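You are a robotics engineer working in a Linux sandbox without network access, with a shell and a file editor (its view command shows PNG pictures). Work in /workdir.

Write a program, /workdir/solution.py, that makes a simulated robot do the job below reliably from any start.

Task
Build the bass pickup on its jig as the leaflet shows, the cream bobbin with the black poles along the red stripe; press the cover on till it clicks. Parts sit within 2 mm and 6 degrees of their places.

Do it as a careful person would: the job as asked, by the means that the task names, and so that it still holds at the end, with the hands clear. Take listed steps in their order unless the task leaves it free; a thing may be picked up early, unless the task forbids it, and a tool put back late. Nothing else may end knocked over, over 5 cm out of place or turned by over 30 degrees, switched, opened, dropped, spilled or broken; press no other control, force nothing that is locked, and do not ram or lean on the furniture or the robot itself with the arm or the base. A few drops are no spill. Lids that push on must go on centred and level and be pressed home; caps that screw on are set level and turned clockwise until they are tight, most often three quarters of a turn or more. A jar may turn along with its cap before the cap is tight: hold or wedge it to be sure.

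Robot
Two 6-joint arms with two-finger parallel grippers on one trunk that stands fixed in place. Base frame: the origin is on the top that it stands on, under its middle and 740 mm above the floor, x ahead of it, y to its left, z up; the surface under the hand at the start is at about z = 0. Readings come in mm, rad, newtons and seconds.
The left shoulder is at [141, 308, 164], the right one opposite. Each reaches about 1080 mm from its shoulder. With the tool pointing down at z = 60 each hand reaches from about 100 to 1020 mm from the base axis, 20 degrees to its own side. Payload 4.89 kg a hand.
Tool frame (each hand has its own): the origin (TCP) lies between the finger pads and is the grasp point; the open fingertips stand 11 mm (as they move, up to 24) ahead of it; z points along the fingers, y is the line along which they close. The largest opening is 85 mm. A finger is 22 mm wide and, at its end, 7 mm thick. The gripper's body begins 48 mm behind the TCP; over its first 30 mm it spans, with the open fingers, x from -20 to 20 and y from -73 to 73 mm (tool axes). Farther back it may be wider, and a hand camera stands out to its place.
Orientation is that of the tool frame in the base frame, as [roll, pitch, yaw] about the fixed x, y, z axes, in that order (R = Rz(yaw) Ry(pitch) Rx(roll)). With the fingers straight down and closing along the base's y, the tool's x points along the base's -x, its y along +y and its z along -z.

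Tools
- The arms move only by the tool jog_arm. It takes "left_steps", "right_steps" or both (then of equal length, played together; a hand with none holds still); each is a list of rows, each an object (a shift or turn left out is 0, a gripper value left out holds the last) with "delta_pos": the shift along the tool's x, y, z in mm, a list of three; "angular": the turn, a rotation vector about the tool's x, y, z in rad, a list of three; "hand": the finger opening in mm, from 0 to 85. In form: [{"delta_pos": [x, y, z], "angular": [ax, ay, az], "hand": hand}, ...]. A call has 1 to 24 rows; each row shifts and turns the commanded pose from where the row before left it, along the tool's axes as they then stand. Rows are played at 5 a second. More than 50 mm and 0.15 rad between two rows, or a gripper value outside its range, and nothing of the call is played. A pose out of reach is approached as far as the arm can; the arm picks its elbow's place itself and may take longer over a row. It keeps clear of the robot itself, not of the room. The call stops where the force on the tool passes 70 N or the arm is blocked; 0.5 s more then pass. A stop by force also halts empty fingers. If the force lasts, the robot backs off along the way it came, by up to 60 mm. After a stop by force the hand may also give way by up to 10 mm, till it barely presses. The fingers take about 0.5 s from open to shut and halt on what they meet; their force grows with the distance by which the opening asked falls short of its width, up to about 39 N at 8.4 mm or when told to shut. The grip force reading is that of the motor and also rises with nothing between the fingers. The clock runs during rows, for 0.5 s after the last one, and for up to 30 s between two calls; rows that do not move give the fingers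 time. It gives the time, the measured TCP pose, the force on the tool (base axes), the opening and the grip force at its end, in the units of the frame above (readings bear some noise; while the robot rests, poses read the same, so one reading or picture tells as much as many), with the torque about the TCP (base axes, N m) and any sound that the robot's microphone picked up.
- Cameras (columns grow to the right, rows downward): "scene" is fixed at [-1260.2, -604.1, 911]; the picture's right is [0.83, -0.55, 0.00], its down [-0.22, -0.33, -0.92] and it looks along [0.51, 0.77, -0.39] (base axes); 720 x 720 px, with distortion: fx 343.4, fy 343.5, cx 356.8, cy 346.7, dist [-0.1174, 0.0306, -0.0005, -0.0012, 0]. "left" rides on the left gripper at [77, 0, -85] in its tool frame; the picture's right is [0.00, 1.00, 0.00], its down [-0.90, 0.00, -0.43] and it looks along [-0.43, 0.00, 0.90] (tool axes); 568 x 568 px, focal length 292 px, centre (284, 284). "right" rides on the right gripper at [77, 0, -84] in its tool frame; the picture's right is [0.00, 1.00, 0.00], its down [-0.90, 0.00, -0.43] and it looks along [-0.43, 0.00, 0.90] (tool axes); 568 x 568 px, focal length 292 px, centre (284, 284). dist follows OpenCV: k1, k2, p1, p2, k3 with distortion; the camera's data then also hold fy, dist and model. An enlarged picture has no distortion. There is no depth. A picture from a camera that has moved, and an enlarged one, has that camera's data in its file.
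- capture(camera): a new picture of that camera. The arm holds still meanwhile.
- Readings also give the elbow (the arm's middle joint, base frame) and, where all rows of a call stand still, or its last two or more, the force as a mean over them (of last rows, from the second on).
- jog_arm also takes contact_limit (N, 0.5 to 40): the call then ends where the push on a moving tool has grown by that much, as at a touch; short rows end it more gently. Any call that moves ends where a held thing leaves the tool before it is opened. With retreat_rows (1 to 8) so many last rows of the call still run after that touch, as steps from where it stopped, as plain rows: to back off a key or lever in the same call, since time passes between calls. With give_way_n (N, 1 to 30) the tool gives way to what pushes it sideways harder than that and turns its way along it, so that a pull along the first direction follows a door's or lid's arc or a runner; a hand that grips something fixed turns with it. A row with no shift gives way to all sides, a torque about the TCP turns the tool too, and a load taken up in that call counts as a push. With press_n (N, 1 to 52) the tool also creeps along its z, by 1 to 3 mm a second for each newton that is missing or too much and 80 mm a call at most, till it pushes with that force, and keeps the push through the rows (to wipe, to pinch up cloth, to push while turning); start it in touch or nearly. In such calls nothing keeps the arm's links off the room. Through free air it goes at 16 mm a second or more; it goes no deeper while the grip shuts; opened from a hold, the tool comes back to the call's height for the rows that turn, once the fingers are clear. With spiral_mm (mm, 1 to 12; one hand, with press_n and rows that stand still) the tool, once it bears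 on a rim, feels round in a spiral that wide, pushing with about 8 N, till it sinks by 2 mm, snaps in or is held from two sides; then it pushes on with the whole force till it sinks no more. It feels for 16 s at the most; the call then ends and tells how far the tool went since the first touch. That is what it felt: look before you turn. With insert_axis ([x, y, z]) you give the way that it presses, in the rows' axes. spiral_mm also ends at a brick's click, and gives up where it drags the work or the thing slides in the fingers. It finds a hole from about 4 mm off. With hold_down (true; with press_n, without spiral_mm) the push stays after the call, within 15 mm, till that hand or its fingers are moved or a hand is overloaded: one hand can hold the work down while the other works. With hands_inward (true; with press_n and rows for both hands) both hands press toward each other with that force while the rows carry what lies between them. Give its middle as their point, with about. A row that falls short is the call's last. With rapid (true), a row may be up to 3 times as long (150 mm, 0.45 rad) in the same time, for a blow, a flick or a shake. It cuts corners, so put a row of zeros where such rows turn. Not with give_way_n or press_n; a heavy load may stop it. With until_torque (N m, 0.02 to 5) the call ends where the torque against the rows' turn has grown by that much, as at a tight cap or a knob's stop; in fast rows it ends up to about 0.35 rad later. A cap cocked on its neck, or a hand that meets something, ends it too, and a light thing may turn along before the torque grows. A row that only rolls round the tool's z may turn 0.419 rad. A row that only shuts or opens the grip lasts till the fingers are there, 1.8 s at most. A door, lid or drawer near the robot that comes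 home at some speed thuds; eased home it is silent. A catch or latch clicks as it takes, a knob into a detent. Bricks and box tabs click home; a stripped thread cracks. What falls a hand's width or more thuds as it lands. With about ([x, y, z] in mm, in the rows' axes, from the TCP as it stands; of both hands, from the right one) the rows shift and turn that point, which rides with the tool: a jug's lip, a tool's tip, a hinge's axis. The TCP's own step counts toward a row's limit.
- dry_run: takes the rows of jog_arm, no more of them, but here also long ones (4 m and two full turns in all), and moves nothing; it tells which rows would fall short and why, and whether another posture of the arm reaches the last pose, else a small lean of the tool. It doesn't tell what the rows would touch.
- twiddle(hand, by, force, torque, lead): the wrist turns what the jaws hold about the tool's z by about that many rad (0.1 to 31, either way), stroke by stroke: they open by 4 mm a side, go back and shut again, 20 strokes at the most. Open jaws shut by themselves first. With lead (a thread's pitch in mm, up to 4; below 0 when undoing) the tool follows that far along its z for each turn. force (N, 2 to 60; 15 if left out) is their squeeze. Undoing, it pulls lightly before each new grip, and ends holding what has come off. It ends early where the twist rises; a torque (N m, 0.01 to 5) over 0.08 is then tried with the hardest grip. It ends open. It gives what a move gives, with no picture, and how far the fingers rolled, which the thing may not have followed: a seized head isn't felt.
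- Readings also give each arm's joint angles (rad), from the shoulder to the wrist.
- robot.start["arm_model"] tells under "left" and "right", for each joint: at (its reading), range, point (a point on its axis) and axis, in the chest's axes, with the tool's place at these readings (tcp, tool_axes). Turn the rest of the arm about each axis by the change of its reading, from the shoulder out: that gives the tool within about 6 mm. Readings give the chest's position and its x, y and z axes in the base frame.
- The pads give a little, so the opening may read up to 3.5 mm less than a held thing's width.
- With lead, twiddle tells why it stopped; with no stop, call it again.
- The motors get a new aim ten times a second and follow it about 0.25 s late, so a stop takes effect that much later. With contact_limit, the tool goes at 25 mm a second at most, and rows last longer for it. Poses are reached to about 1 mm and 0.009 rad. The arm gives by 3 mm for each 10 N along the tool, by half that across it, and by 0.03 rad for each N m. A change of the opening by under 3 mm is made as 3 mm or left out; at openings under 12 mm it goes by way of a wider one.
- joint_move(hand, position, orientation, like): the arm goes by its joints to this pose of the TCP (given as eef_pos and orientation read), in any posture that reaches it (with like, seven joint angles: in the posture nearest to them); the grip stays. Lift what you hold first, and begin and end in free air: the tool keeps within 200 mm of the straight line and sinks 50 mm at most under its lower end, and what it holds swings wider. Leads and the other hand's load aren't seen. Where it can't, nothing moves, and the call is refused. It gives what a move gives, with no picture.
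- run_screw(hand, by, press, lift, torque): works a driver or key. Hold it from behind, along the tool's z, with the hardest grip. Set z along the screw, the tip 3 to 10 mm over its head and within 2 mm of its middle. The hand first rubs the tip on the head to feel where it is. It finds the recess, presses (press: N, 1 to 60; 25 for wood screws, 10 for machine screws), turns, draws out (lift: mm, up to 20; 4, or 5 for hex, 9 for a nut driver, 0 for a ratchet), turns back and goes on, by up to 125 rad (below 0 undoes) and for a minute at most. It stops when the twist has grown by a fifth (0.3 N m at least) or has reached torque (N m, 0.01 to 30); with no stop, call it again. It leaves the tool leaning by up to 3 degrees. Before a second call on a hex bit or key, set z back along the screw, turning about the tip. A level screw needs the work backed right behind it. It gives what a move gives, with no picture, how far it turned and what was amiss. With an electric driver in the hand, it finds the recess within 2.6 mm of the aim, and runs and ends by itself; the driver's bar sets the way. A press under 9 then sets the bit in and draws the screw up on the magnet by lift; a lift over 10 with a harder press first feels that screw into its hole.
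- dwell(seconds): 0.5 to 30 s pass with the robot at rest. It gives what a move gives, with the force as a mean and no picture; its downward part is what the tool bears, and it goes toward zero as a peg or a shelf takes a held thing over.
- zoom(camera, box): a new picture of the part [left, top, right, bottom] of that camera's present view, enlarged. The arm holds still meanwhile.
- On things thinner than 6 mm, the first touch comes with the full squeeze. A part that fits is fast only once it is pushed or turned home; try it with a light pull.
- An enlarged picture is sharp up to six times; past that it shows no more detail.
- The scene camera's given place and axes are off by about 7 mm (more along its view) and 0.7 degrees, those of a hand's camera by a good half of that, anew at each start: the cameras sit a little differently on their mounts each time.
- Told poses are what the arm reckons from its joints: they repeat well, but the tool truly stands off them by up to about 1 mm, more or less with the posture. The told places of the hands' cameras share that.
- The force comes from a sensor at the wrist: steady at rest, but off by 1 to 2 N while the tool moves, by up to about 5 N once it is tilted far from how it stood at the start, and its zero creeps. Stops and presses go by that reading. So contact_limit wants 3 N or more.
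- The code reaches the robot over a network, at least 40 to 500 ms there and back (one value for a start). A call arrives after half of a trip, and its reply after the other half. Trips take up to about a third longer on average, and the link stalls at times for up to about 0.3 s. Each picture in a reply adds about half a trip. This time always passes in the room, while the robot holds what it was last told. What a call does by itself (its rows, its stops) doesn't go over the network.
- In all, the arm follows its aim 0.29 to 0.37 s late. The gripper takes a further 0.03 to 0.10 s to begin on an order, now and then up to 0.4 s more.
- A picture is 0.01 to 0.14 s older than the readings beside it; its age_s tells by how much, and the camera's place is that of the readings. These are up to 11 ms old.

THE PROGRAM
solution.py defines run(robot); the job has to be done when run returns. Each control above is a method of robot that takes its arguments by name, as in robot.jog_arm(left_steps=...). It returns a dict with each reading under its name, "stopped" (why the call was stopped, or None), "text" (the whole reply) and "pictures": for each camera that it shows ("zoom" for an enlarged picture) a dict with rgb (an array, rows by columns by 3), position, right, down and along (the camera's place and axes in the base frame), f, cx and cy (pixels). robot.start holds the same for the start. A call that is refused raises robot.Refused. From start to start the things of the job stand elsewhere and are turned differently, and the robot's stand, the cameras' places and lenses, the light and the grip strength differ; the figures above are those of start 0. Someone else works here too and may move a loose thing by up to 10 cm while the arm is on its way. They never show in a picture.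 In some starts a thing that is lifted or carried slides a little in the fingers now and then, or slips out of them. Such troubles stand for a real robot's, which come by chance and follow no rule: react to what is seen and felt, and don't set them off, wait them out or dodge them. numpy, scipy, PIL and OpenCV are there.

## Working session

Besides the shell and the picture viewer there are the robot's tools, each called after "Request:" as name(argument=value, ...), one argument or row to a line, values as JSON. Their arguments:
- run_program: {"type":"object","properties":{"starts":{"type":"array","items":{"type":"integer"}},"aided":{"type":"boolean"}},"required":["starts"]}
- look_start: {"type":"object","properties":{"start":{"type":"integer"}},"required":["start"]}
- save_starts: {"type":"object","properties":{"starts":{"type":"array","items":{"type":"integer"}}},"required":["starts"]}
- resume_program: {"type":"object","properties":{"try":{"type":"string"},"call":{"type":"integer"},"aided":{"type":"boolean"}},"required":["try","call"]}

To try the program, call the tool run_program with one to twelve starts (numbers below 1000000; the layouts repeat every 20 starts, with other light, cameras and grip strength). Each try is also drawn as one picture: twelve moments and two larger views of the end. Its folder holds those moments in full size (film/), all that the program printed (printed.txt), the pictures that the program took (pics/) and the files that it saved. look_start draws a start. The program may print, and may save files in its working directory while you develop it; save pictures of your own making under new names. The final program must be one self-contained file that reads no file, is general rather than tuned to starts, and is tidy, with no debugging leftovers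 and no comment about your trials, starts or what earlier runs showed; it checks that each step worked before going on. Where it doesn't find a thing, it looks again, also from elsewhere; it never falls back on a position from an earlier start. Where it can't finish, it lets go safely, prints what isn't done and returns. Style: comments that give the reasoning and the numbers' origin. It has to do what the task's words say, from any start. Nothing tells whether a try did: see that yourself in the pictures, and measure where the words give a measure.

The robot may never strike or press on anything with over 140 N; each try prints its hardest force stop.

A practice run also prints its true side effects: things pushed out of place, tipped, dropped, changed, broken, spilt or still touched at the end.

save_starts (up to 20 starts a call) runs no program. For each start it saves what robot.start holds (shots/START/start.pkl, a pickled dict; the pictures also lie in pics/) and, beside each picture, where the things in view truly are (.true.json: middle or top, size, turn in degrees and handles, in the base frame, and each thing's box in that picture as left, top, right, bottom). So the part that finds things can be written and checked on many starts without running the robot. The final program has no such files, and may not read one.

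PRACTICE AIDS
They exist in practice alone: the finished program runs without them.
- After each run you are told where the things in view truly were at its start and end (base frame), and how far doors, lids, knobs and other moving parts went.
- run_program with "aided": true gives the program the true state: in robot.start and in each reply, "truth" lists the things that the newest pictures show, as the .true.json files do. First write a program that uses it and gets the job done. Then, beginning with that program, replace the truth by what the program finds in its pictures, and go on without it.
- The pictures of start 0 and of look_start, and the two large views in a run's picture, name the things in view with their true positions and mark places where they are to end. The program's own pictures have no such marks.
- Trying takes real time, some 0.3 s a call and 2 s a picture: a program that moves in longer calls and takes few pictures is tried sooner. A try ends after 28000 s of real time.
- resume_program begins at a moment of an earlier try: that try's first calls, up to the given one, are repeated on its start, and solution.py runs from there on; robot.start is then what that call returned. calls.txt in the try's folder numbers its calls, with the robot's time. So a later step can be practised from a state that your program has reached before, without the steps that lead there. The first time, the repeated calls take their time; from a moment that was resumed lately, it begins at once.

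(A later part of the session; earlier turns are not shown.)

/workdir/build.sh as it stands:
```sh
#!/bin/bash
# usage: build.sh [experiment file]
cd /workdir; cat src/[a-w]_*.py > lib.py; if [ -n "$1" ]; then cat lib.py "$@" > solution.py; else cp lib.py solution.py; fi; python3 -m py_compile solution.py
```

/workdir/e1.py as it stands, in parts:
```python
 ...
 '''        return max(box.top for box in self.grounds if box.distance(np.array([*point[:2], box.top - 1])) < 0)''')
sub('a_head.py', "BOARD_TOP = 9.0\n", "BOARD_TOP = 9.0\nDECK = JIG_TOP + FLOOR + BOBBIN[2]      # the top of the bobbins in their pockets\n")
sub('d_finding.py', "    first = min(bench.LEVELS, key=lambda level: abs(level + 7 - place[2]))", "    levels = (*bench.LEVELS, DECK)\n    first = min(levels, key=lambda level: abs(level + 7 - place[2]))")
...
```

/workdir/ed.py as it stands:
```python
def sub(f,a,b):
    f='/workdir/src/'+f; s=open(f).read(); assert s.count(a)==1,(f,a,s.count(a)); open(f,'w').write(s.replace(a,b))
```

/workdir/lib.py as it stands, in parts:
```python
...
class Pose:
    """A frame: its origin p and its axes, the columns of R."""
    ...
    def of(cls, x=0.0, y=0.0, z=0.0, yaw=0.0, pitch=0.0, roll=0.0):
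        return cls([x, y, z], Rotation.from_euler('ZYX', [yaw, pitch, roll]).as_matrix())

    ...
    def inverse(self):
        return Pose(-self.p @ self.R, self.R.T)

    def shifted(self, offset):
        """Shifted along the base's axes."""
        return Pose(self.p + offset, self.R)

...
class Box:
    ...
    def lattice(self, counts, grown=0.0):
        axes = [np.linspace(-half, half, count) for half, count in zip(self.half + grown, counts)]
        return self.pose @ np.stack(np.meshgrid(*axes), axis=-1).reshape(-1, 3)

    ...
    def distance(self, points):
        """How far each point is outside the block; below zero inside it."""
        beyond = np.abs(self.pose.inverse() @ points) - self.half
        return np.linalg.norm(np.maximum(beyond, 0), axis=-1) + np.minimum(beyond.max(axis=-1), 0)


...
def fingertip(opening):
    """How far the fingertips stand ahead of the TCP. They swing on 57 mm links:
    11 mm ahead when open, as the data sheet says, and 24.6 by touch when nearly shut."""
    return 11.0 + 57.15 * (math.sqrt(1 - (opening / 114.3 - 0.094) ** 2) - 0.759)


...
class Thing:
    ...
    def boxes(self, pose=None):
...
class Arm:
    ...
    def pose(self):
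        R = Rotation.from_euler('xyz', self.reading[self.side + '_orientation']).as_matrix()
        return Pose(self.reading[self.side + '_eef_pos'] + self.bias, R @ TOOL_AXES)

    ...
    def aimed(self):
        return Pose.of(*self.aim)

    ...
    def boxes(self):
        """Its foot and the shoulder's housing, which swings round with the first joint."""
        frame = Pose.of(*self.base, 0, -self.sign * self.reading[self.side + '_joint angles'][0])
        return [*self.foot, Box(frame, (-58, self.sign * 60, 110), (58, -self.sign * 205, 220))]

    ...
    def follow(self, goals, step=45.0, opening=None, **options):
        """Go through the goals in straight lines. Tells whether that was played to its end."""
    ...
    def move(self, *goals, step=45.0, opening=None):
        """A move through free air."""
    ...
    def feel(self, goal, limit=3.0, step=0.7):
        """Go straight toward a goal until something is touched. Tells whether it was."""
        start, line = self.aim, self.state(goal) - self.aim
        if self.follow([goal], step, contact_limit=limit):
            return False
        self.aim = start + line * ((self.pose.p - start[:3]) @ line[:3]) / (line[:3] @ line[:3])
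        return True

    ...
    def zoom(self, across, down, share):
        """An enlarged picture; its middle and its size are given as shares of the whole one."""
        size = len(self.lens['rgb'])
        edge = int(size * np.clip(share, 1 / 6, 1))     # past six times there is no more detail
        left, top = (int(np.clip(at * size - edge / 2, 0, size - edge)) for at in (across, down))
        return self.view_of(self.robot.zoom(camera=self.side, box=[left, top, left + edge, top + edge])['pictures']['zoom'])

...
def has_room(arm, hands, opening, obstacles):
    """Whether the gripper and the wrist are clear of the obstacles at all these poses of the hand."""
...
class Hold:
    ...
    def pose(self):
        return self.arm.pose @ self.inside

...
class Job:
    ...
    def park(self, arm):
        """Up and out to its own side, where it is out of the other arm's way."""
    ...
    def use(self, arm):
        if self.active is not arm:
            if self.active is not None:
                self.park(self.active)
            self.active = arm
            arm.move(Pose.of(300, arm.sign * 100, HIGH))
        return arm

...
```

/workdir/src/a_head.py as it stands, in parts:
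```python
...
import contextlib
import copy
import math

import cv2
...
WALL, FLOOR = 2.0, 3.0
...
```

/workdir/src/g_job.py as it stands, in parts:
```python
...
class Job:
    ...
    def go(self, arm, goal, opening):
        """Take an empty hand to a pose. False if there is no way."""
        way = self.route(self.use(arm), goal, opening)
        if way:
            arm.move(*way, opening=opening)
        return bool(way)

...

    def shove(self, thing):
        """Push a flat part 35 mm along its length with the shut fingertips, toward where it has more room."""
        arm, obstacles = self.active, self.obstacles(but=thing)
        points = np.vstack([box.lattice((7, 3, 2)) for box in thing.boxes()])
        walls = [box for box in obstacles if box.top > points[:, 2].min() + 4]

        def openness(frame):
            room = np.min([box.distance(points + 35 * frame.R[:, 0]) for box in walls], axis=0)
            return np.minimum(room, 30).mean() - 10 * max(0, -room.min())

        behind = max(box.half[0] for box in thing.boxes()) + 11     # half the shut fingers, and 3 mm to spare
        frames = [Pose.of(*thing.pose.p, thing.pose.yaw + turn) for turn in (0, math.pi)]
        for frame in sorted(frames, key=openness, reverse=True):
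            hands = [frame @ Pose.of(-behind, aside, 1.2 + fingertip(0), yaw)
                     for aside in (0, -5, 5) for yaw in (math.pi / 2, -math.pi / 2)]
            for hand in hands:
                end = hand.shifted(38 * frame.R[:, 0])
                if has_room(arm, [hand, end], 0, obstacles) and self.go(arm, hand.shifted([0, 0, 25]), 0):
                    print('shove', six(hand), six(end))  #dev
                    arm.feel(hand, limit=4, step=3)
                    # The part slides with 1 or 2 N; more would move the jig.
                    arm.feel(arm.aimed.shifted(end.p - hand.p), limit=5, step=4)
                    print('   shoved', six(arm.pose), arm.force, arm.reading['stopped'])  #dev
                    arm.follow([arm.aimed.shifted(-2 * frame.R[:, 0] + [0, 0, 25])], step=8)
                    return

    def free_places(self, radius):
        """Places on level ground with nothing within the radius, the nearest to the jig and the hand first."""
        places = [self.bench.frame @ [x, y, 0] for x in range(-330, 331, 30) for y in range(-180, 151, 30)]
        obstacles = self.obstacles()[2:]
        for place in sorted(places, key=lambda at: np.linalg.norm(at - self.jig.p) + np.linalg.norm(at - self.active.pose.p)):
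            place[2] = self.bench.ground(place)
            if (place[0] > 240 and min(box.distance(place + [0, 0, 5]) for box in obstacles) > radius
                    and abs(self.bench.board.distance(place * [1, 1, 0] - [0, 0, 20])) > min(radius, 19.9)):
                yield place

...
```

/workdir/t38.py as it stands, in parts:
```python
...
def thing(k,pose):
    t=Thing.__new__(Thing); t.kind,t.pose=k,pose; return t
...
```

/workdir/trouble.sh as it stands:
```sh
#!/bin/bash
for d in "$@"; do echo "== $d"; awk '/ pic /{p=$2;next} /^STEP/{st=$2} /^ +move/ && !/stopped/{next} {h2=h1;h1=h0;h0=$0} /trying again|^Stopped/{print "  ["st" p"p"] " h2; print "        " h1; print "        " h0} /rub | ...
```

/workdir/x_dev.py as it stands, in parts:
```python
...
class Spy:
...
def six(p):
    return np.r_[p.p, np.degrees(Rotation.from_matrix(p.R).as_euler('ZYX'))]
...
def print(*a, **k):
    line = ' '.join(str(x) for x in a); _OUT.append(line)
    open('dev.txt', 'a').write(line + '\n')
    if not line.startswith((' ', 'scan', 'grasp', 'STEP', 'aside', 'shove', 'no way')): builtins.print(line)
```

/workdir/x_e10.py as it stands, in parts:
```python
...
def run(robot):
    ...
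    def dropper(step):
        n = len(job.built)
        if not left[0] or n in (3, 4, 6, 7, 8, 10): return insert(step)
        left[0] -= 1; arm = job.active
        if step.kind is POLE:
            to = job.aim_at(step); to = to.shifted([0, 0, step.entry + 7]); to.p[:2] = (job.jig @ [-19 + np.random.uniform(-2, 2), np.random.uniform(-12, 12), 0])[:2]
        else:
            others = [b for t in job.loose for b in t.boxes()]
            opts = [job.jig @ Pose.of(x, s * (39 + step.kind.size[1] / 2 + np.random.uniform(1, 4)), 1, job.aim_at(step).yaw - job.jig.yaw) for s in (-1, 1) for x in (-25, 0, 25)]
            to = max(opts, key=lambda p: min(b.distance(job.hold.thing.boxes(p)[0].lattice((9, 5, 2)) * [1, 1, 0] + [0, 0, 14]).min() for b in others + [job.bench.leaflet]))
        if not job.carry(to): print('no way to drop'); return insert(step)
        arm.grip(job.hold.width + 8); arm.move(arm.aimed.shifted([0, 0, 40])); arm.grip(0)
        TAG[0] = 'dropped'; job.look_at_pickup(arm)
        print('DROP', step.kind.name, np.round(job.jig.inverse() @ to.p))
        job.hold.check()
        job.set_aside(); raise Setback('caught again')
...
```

View /workdir/m1.png

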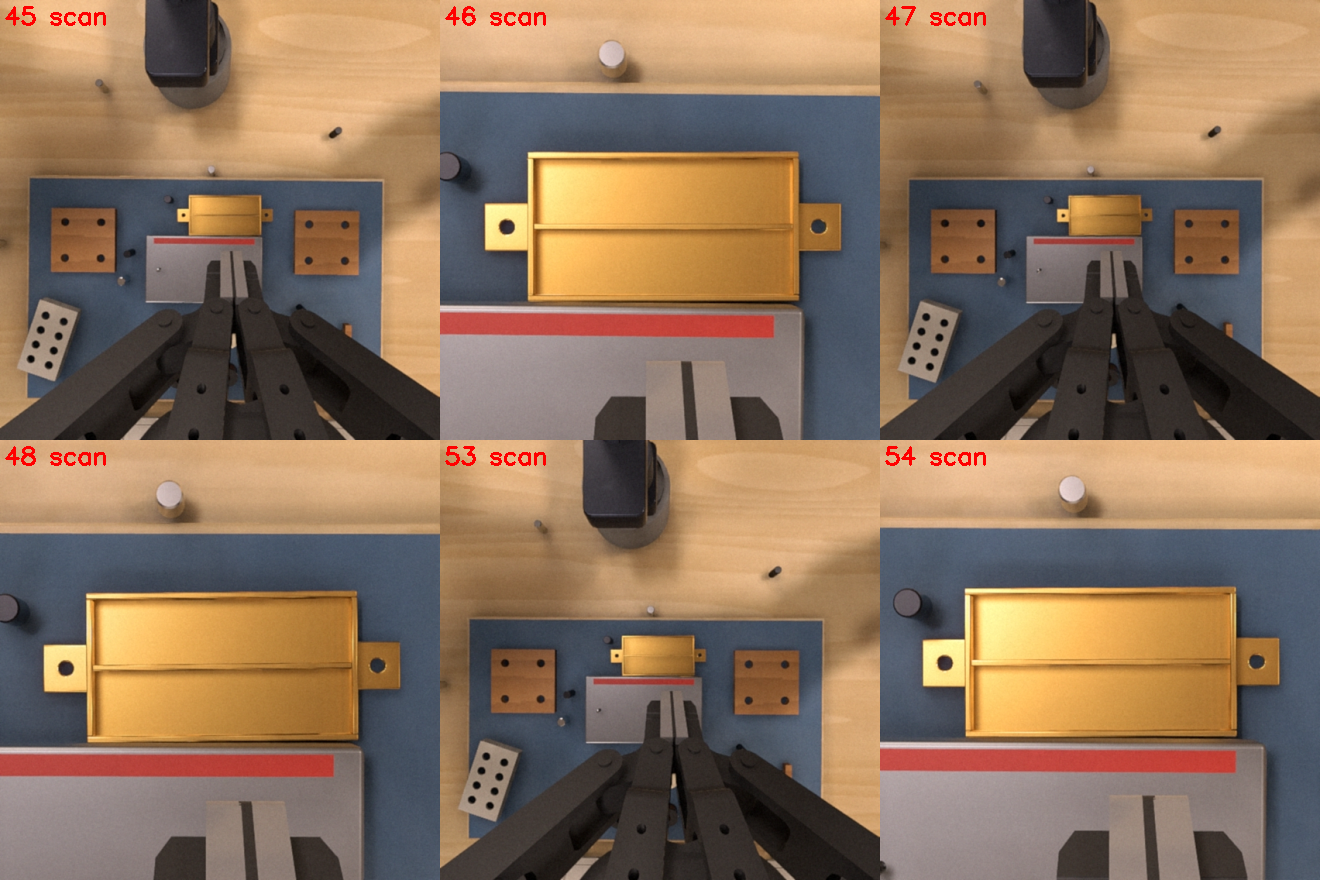

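```bash
cd /workdir && python3 - <<'EOF'
import re
s=open('src/g_job.py').read()
a=s.index('    def shove(self, thing):'); b=s.index('    def free_places')
s=s[:a]+'''    def shove(self, thing):
        """Push a flat part along its length with the shut fingertips, past the end of what it lies against."""
        arm, obstacles = self.active, self.obstacles(but=thing)
        points = thing.boxes()[0].lattice((9, 5, 2))
        wall = min((box for box in obstacles if box.top > thing.pose.p[2] + 4), key=lambda box: box.distance(points).min())
        frames = [Pose.of(*thing.pose.p, thing.pose.yaw + turn) for turn in (0, math.pi)]
        for frame in sorted(frames, key=lambda frame: frame.R[:, 0] @ wall.pose.p):
            for aside, yaw in itertools.product((0, -5, 5), (math.pi / 2, -math.pi / 2)):
                # The fingers come down 3 mm behind it, and stay over the baseplate's ear.
                hand = frame @ Pose.of(-thing.kind.size[0] / 2 - 11, aside, FLOOR + 1.5 + fingertip(0), yaw)
                push = 50 * frame.R[:, 0]
                if has_room(arm, [hand, hand.shifted(push)], 0, obstacles) and self.go(arm, hand.shifted([0, 0, 25]), 0):
                    print('shove', six(hand), push)  #dev
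                    arm.feel(hand, limit=4, step=3)
                    arm.feel(arm.aimed.shifted(push), limit=8, step=4)      # it slides with 2 N or so
                    print('   shoved', six(arm.pose), arm.force, arm.reading['stopped'])  #dev
                    arm.follow([arm.aimed.shifted(-0.05 * push + [0, 0, 25])], step=8)
                    return

'''+s[b:]
open('src/g_job.py','w').write(s)
from ed import sub
sub('a_head.py','import copy\n','import copy\nimport itertools\n')
EOF
./build.sh x_dev.py x_e10.py
```

```text
(no output)
```

Request:
run_program(
  starts=[105,102,109],
  aided=true,
)

```text
start 105: the program ran to its end; ended at 214 s after 157 calls; force stops 0; side effects: none; picture: runs/032_start105/film.png
truly, at the start (base frame, mm): brass baseplate middle [410.0, 225.0, 22.0], turned -90.0 degrees; cream wound bobbin middle [398.0, 85.0, 16.0], turned 92.0 degrees; black pole piece middle [341.0, 208.0, 18.0], turned 136.0 degrees; black wound bobbin middle [460.0, 31.0, 16.0], turned 112.0 degrees; silver pole piece middle [278.0, -147.0, 18.0], turned 58.0 degrees; silver pole piece middle [334.0, -158.0, 18.0], turned -18.0 degrees; pickup cover middle [444.0, -90.0, 14.0], turned -176.0 degrees; leaflet middle [614.0, -28.0, 133.0], turned -91.0 degrees; blue parts board middle [335.0, 70.0, 9.0], turned -90.0 degrees; pickup jig middle [305.0, 70.0, 23.0], turned -90.0 degrees; drum key middle [829.0, 399.0, 66.0], turned -70.0 degrees; glockenspiel middle [890.0, 700.0, 80.0], turned -90.0 degrees
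truly, at the end (base frame, mm): brass baseplate middle [240.0, 17.0, 14.0], turned -90.0 degrees; cream wound bobbin middle [398.0, 85.0, 16.0], turned 92.0 degrees; black pole piece middle [201.0, 89.0, 18.0], turned -30.0 degrees; black pole piece middle [341.0, 208.0, 18.0], turned 137.0 degrees; black pole piece middle [216.0, -32.0, 18.0], turned 146.0 degrees; black wound bobbin middle [460.0, 31.0, 16.0], turned 112.0 degrees; silver pole piece middle [261.0, -33.0, 18.0], turned 15.0 degrees; silver pole piece middle [278.0, -147.0, 18.0], turned 59.0 degrees; silver pole piece middle [117.0, 70.0, 9.0], turned -164.0 degrees; silver pole piece middle [334.0, -158.0, 18.0], turned -18.0 degrees; pickup cover middle [444.0, -90.0, 14.0], turned -176.0 degrees; pickup jig middle [305.0, 70.0, 23.0], turned -90.0 degrees; blue parts board middle [335.0, 70.0, 9.0], turned -90.0 degrees; leaflet middle [614.0, -28.0, 133.0], turned -91.0 degrees
DROP baseplate [-25. -65.   1.]
the baseplate slipped out; trying again
there is no room to take the baseplate; trying again
there is no room to take the baseplate; trying again
there is no room to take the baseplate; trying again
there is no room to take the baseplate; trying again
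there is no room to take the baseplate; trying again
there is no room to take the baseplate; trying again
built 0

start 102: the program ran to its end; ended at 245 s after 156 calls; force stops 0; side effects: none; picture: runs/032_start102/film.png
truly, at the start (base frame, mm): brass baseplate middle [360.0, 175.0, 22.0], turned -90.0 degrees; cream wound bobbin middle [340.0, 20.0, 16.0], turned -93.0 degrees; black wound bobbin middle [390.0, 20.0, 16.0], turned -87.0 degrees; pickup cover middle [347.0, -174.0, 14.0], turned -18.0 degrees; leaflet middle [550.0, 24.0, 133.0], turned -90.0 degrees; board wiper middle [800.0, -50.0, 75.0], turned -10.0 degrees; drum key middle [779.0, 349.0, 66.0], turned -70.0 degrees; drum tension gauge middle [810.0, 210.0, 112.0], turned -90.0 degrees; blue parts board middle [285.0, 20.0, 9.0], turned -90.0 degrees; pickup jig middle [255.0, 20.0, 23.0], turned -90.0 degrees
truly, at the end (base frame, mm): brass baseplate middle [190.0, -33.0, 14.0], turned -89.0 degrees; cream wound bobbin middle [340.0, 20.0, 16.0], turned -93.0 degrees; black pole piece middle [171.0, -83.0, 18.0], turned -123.0 degrees; black pole piece middle [306.0, 141.0, 18.0], turned 69.0 degrees; black pole piece middle [82.0, 185.0, 9.0], turned 24.0 degrees; black pole piece middle [238.0, -73.0, 18.0], turned 141.0 degrees; black wound bobbin middle [390.0, 20.0, 16.0], turned -87.0 degrees; silver pole piece middle [271.0, -80.0, 18.0], turned -140.0 degrees; silver pole piece middle [132.0, 27.0, 9.0], turned 34.0 degrees; silver pole piece middle [229.0, -247.0, 9.0], turned 89.0 degrees; pickup cover middle [347.0, -174.0, 14.0], turned -18.0 degrees; pickup jig middle [255.0, 20.0, 23.0], turned -90.0 degrees; blue parts board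 middle [285.0, 19.0, 9.0], turned -90.0 degrees; leaflet middle [550.0, 24.0, 133.0], turned -90.0 degrees
DROP baseplate [-25. -66.   1.]
the baseplate slipped out; trying again
there is no room to take the baseplate; trying again
there is no room to take the baseplate; trying again
there is no room to take the baseplate; trying again
there is no room to take the baseplate; trying again
there is no room to take the baseplate; trying again
there is no room to take the baseplate; trying again
built 0

start 109: the program ran to its end; ended at 260 s after 172 calls; force stops 0; side effects: none; picture: runs/032_start109/film.png
truly, at the start (base frame, mm): brass baseplate middle [410.0, 225.0, 22.0], turned -90.0 degrees; cream wound bobbin middle [390.0, 70.0, 16.0], turned -93.0 degrees; black pole piece middle [365.0, 197.0, 18.0], turned 160.0 degrees; black pole piece middle [234.0, -4.0, 18.0], turned 80.0 degrees; black pole piece middle [407.0, 326.0, 9.0], turned 19.0 degrees; black wound bobbin middle [446.0, 22.0, 16.0], turned -100.0 degrees; silver pole piece middle [205.0, 90.0, 18.0], turned -113.0 degrees; silver pole piece middle [330.0, 269.0, 18.0], turned 174.0 degrees; silver pole piece middle [210.0, 218.0, 18.0], turned 131.0 degrees; silver pole piece middle [323.0, -24.0, 18.0], turned -177.0 degrees; pickup cover middle [440.0, -138.0, 14.0], turned 8.0 degrees; leaflet middle [609.0, 62.0, 133.0], turned -91.0 degrees; pickup jig middle [305.0, 70.0, 23.0], turned -90.0 degrees; blue parts board middle [335.0, 70.0, 9.0], turned -90.0 degrees; drum key middle [829.0, 399.0, 66.0], turned -70.0 degrees
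truly, at the end (base frame, mm): brass baseplate middle [239.0, 26.0, 14.0], turned -90.0 degrees; cream wound bobbin middle [390.0, 70.0, 16.0], turned -93.0 degrees; black pole piece middle [365.0, 197.0, 18.0], turned 160.0 degrees; black pole piece middle [234.0, -38.0, 18.0], turned 79.0 degrees; black pole piece middle [407.0, 326.0, 9.0], turned 19.0 degrees; black wound bobbin middle [446.0, 22.0, 16.0], turned -100.0 degrees; silver pole piece middle [205.0, 90.0, 18.0], turned -113.0 degrees; silver pole piece middle [330.0, 269.0, 18.0], turned 174.0 degrees; silver pole piece middle [210.0, 218.0, 18.0], turned 131.0 degrees; silver pole piece middle [323.0, -24.0, 18.0], turned -177.0 degrees; pickup cover middle [440.0, -138.0, 14.0], turned 8.0 degrees; pickup jig middle [305.0, 70.0, 23.0], turned -90.0 degrees; blue parts board middle [335.0, 70.0, 9.0], turned -90.0 degrees; leaflet middle [609.0, 62.0, 133.0], turned -91.0 degrees
DROP baseplate [-25. -66.   1.]
the baseplate slipped out; trying again
there is no room to take the baseplate; trying again
there is no room to take the baseplate; trying again
there is no room to take the baseplate; trying again
there is no room to take the baseplate; trying again
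there is no room to take the baseplate; trying again
there is no room to take the baseplate; trying again
built 0
```

```bash
cd /workdir && python3 - <<'EOF'
from ed import sub
sub('g_job.py','key=lambda frame: frame.R[:, 0] @ wall.pose.p):','key=lambda frame: (frame.inverse() @ wall.pose.p)[0]):')
EOF
sed -i 's/n in (3, 4, 6, 7, 8, 10)/n in (0, 3, 4, 6, 7, 8, 10)/' x_e10.py
./build.sh x_dev.py x_e10.py
```

```text
(no output)
```

Request:
run_program(
  starts=[105,102,109],
  aided=true,
)

```text
start 105: the program ran to its end; ended at 886 s after 663 calls; force stops 0; side effects: none; picture: runs/033_start105/film.png
truly, at the start (base frame, mm): brass baseplate middle [410.0, 225.0, 22.0], turned -90.0 degrees; cream wound bobbin middle [398.0, 85.0, 16.0], turned 92.0 degrees; black pole piece middle [341.0, 208.0, 18.0], turned 136.0 degrees; black wound bobbin middle [460.0, 31.0, 16.0], turned 112.0 degrees; silver pole piece middle [278.0, -147.0, 18.0], turned 58.0 degrees; silver pole piece middle [334.0, -158.0, 18.0], turned -18.0 degrees; pickup cover middle [444.0, -90.0, 14.0], turned -176.0 degrees; leaflet middle [614.0, -28.0, 133.0], turned -91.0 degrees; blue parts board middle [335.0, 70.0, 9.0], turned -90.0 degrees; pickup jig middle [305.0, 70.0, 23.0], turned -90.0 degrees; drum key middle [829.0, 399.0, 66.0], turned -70.0 degrees; glockenspiel middle [890.0, 700.0, 80.0], turned -90.0 degrees
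truly, at the end (base frame, mm): brass baseplate middle [306.0, 70.0, 34.0], turned -90.0 degrees; cream wound bobbin middle [294.0, 69.0, 39.0], turned -90.0 degrees; black pole piece middle [294.0, 79.0, 41.0], turned -77.0 degrees; black pole piece middle [294.0, 60.0, 41.0], turned 28.0 degrees; black pole piece middle [294.0, 98.0, 41.0], turned 101.0 degrees; black pole piece middle [294.0, 41.0, 41.0], turned 81.0 degrees; black wound bobbin middle [318.0, 70.0, 39.0], turned -90.0 degrees; silver pole piece middle [318.0, 98.0, 41.0], turned 17.0 degrees; silver pole piece middle [318.0, 60.0, 41.0], turned 78.0 degrees; silver pole piece middle [318.0, 79.0, 41.0], turned 171.0 degrees; silver pole piece middle [318.0, 41.0, 41.0], turned -57.0 degrees; pickup cover middle [306.0, 70.0, 43.0], turned 90.0 degrees; pickup jig middle [305.0, 70.0, 23.0], turned -90.0 degrees; blue parts board middle [335.0, 70.0, 9.0], turned -90.0 degrees; leaflet middle [614.0, -28.0, 133.0], turned -91.0 degrees
DROP bobbin [ 0. 51.  1.]
the bobbin slipped out; trying again
there is no room to take the bobbin; trying again
there is no room to take the bobbin; trying again
there is no room to take the bobbin; trying again
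there is no room to take the bobbin; trying again
DROP bobbin [ 0. 53.  1.]
the bobbin slipped out; trying again
there is no room to take the bobbin; trying again
there is no room to take the bobbin; trying again
there is no room to take the bobbin; trying again
stopped in row 4 (left hand): the held thing left the tool; the commanded pose is now the measured one; trying again
the pole is no longer where it was; trying again
DROP pole [-19.  -3.  32.]
the pole slipped out; trying again
stopped in row 6 (left hand): the held thing left the tool; the commanded pose is now the measured one; trying again
DROP pole [-18.   3.  32.]
the pole slipped out; trying again
DROP cover [-25. -68.   1.]
the cover slipped out; trying again
there is no room to take the cover; trying again
there is no room to take the cover; trying again
built 12

start 102: the program ran to its end; ended at 1176 s after 834 calls; force stops 0; side effects: none; picture: runs/033_start102/film.png
truly, at the start (base frame, mm): brass baseplate middle [360.0, 175.0, 22.0], turned -90.0 degrees; cream wound bobbin middle [340.0, 20.0, 16.0], turned -93.0 degrees; black wound bobbin middle [390.0, 20.0, 16.0], turned -87.0 degrees; pickup cover middle [347.0, -174.0, 14.0], turned -18.0 degrees; leaflet middle [550.0, 24.0, 133.0], turned -90.0 degrees; board wiper middle [800.0, -50.0, 75.0], turned -10.0 degrees; drum key middle [779.0, 349.0, 66.0], turned -70.0 degrees; drum tension gauge middle [810.0, 210.0, 112.0], turned -90.0 degrees; blue parts board middle [285.0, 20.0, 9.0], turned -90.0 degrees; pickup jig middle [255.0, 20.0, 23.0], turned -90.0 degrees
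truly, at the end (base frame, mm): brass baseplate middle [256.0, 21.0, 34.0], turned -90.0 degrees; cream wound bobbin middle [245.0, 21.0, 39.0], turned -90.0 degrees; black pole piece middle [245.0, 30.0, 41.0], turned -80.0 degrees; black pole piece middle [244.0, 11.0, 41.0], turned 145.0 degrees; black pole piece middle [244.0, -8.0, 41.0], turned -42.0 degrees; black pole piece middle [244.0, 49.0, 41.0], turned 165.0 degrees; black wound bobbin middle [268.0, 21.0, 39.0], turned -90.0 degrees; silver pole piece middle [268.0, -8.0, 41.0], turned -10.0 degrees; silver pole piece middle [268.0, 49.0, 41.0], turned 171.0 degrees; silver pole piece middle [268.0, 30.0, 41.0], turned 79.0 degrees; silver pole piece middle [268.0, 11.0, 41.0], turned 109.0 degrees; pickup cover middle [256.0, 21.0, 43.0], turned -90.0 degrees; pickup jig middle [256.0, 20.0, 23.0], turned -90.0 degrees; blue parts board middle [285.0, 20.0, 9.0], turned -90.0 degrees; leaflet middle [550.0, 24.0, 133.0], turned -90.0 degrees
DROP bobbin [ 0. 53.  1.]
the bobbin slipped out; trying again
there is no room to take the bobbin; trying again
there is no room to take the bobbin; trying again
there is no room to take the bobbin; trying again
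there is no room to take the bobbin; trying again
DROP bobbin [-25.  51.   1.]
the bobbin slipped out; trying again
there is no room to take the bobbin; trying again
there is no room to take the bobbin; trying again
DROP pole [-21. -12.  31.]
the pole slipped out; trying again
stopped in row 6 (right hand): the held thing left the tool; the commanded pose is now the measured one; trying again
DROP cover [-25. -67.   1.]
the cover slipped out; trying again
there is no room to take the cover; trying again
there is no room to take the cover; trying again
built 12

start 109: the program ran to its end; ended at 952 s after 638 calls; force stops 0; side effects: none; picture: runs/033_start109/film.png
truly, at the start (base frame, mm): brass baseplate middle [410.0, 225.0, 22.0], turned -90.0 degrees; cream wound bobbin middle [390.0, 70.0, 16.0], turned -93.0 degrees; black pole piece middle [365.0, 197.0, 18.0], turned 160.0 degrees; black pole piece middle [234.0, -4.0, 18.0], turned 80.0 degrees; black pole piece middle [407.0, 326.0, 9.0], turned 19.0 degrees; black wound bobbin middle [446.0, 22.0, 16.0], turned -100.0 degrees; silver pole piece middle [205.0, 90.0, 18.0], turned -113.0 degrees; silver pole piece middle [330.0, 269.0, 18.0], turned 174.0 degrees; silver pole piece middle [210.0, 218.0, 18.0], turned 131.0 degrees; silver pole piece middle [323.0, -24.0, 18.0], turned -177.0 degrees; pickup cover middle [440.0, -138.0, 14.0], turned 8.0 degrees; leaflet middle [609.0, 62.0, 133.0], turned -91.0 degrees; pickup jig middle [305.0, 70.0, 23.0], turned -90.0 degrees; blue parts board middle [335.0, 70.0, 9.0], turned -90.0 degrees; drum key middle [829.0, 399.0, 66.0], turned -70.0 degrees
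truly, at the end (base frame, mm): brass baseplate middle [306.0, 69.0, 34.0], turned -90.0 degrees; cream wound bobbin middle [294.0, 69.0, 39.0], turned -90.0 degrees; black pole piece middle [294.0, 59.0, 41.0], turned 40.0 degrees; black pole piece middle [294.0, 79.0, 41.0], turned 95.0 degrees; black pole piece middle [294.0, 98.0, 41.0], turned 32.0 degrees; black pole piece middle [294.0, 41.0, 41.0], turned -78.0 degrees; black wound bobbin middle [317.0, 69.0, 39.0], turned -90.0 degrees; silver pole piece middle [318.0, 79.0, 41.0], turned -159.0 degrees; silver pole piece middle [318.0, 41.0, 41.0], turned 78.0 degrees; silver pole piece middle [318.0, 60.0, 41.0], turned -39.0 degrees; silver pole piece middle [318.0, 98.0, 41.0], turned 167.0 degrees; pickup cover middle [306.0, 69.0, 43.0], turned -90.0 degrees; pickup jig middle [305.0, 70.0, 23.0], turned -90.0 degrees; blue parts board middle [335.0, 70.0, 9.0], turned -90.0 degrees; leaflet middle [609.0, 62.0, 133.0], turned -91.0 degrees
DROP bobbin [-25.  53.   1.]
the bobbin slipped out; trying again
there is no room to take the bobbin; trying again
there is no room to take the bobbin; trying again
DROP bobbin [-25.  53.   1.]
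the bobbin slipped out; trying again
there is no room to take the bobbin; trying again
stopped in row 5 (left hand): the held thing left the tool; the commanded pose is now the measured one; trying again
the pole is no longer where it was; trying again
DROP pole [-17.  -4.  31.]
the pole slipped out; trying again
DROP pole [-19.  11.  31.]
the pole slipped out; trying again
DROP cover [ 25. -66.   1.]
the cover slipped out; trying again
there is no room to take the cover; trying again
there is no room to take the cover; trying again
built 12
```

```bash
cd /workdir && rm -rf src_bak2 && cp -r src src_bak2 && grep -nE '.{121,}' src/*.py | grep -v '#dev$'; python3 -c "import pyflakes; print(pyflakes.__version__)"; python3 -c "import pycodestyle" ; for s in 105 102 109; do ./trouble.sh 033_start$s | grep -E "BLOCKED|rub |proud|no way"; done
```

```text
src/d_bench.py:40:                        Box(pose, (-STRIPE[0] / 2, STRIPE_Y - STRIPE[1] / 2, 0), (STRIPE[0] / 2, STRIPE_Y + STRIPE[1] / 2, 0)),
src/d_finding.py:184:        wall = np.array([arc(x, 0, BOBBIN[2] - depth, BOBBIN_HOLE / 2, 7, far - 0.8, 1.6)[:, :3] for depth in (3, 4.5, 6)])
src/e_arm.py:141:        rows, _ = self.path([self.aimed @ Pose.of(x, y) for x, y, *_ in arc(0, 0, 0, radius, 12)] + [self.aimed], step=3)
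src/e_arm.py:169:        return self.view_of(self.robot.zoom(camera=self.side, box=[left, top, left + edge, top + edge])['pictures']['zoom'])
src/f_grasps.py:50:                yield Grasp(Pose.of(along, 0, kind.top - deep, yaw), kind.size[1], gap, abs(along) / 4 + 3 * (depth - deep))
src/g_job.py:169:        known = [thing for thing in self.loose if thing.kind is not POLE] + [part for part in self.built if part.kind is kind]
src/g_job.py:273:        if thing.lying and pose.R[:, 2] @ thing.pose.R[:, 2] < 0:      # the end by which it is to be taken stays the same
src/g_job.py:323:                failed = sum(arm is other and np.linalg.norm(hand.p - old.p) < 15 and abs(wrap(hand.yaw - old.yaw)) < 0.6
src/g_job.py:326:                    options.append((grasp.cost + 0.3 * wound + across + 4 * (arm is not self.active) + 10 * failed, arm, grasp))
src/g_job.py:332:                if arm.reaches(Pose([*hand.p[:2], TRAVEL + 50], hand.R), over, hand) and self.go(arm, over, grasp.opening):
src/g_job.py:339:        self.loose = [other for other in self.loose if other is thing or np.linalg.norm(other.pose.p - thing.pose.p) > 80]
src/g_job.py:386:        wall = min((box for box in obstacles if box.top > thing.pose.p[2] + 4), key=lambda box: box.distance(points).min())
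src/g_job.py:393:                if has_room(arm, [hand, hand.shifted(push)], 0, obstacles) and self.go(arm, hand.shifted([0, 0, 25]), 0):
src/g_job.py:405:        for place in sorted(places, key=lambda at: np.linalg.norm(at - self.jig.p) + np.linalg.norm(at - self.active.pose.p)):
src/g_job.py:424:            return any(self.feasible(arm, grasp, pose, obstacles) and arm.reaches(pose @ grasp.hand) for grasp in plain[:2])
  [0 p37]    lowered [0.13 0.19 6.69] [ 0.3  0.3 -0.9] bottom 0.0 BLOCKED
  [0 p38]    lowered [-0.24 -0.12  7.39] [-0.1  2.4  2.8] bottom 0.0 BLOCKED
  [0 p39]    lowered [ 0.35 -0.14  7.47] [0.4 3.  1.5] bottom 0.0 BLOCKEDTraceback (most recent call last):
  File "<string>", line 1, in <module>
    import pyflakes; print(pyflakes.__version__)
    ^^^^^^^^^^^^^^^
ModuleNotFoundError: No module named 'pyflakes'
Traceback (most recent call last):
  File "<string>", line 1, in <module>
    import pycodestyle
ModuleNotFoundError: No module named 'pycodestyle'
```

View /workdir/runs/033_start105/film.png

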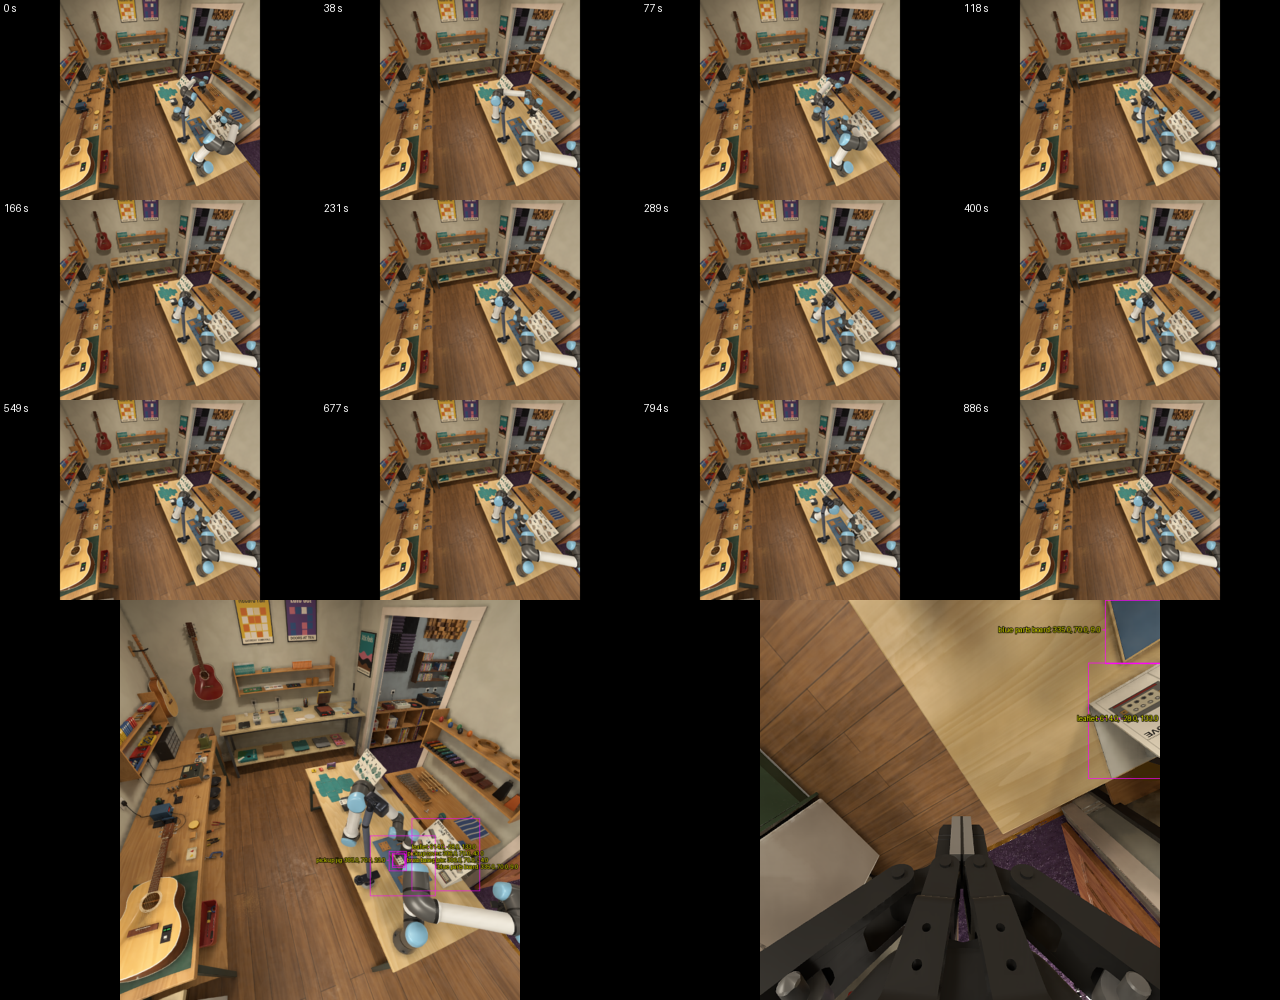

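```bash
cd /workdir && cat > x_e11.py <<'EOF'


def run(robot):
    robot = Spy(robot)
    job = Job(robot)
    for arm in job.arms: job.park(arm)
    arm = job.use(job.arms[1])
    arm.move(Pose.of(330, -30, 400, 0, -0.85))
    v = arm.zoom(0.5, 0.3, 0.62)
    cv2.imwrite('leaf.png', v.rgb[::-1, ::-1, ::-1])
EOF
./build.sh x_dev.py x_e11.py
```

```text
(no output)
```

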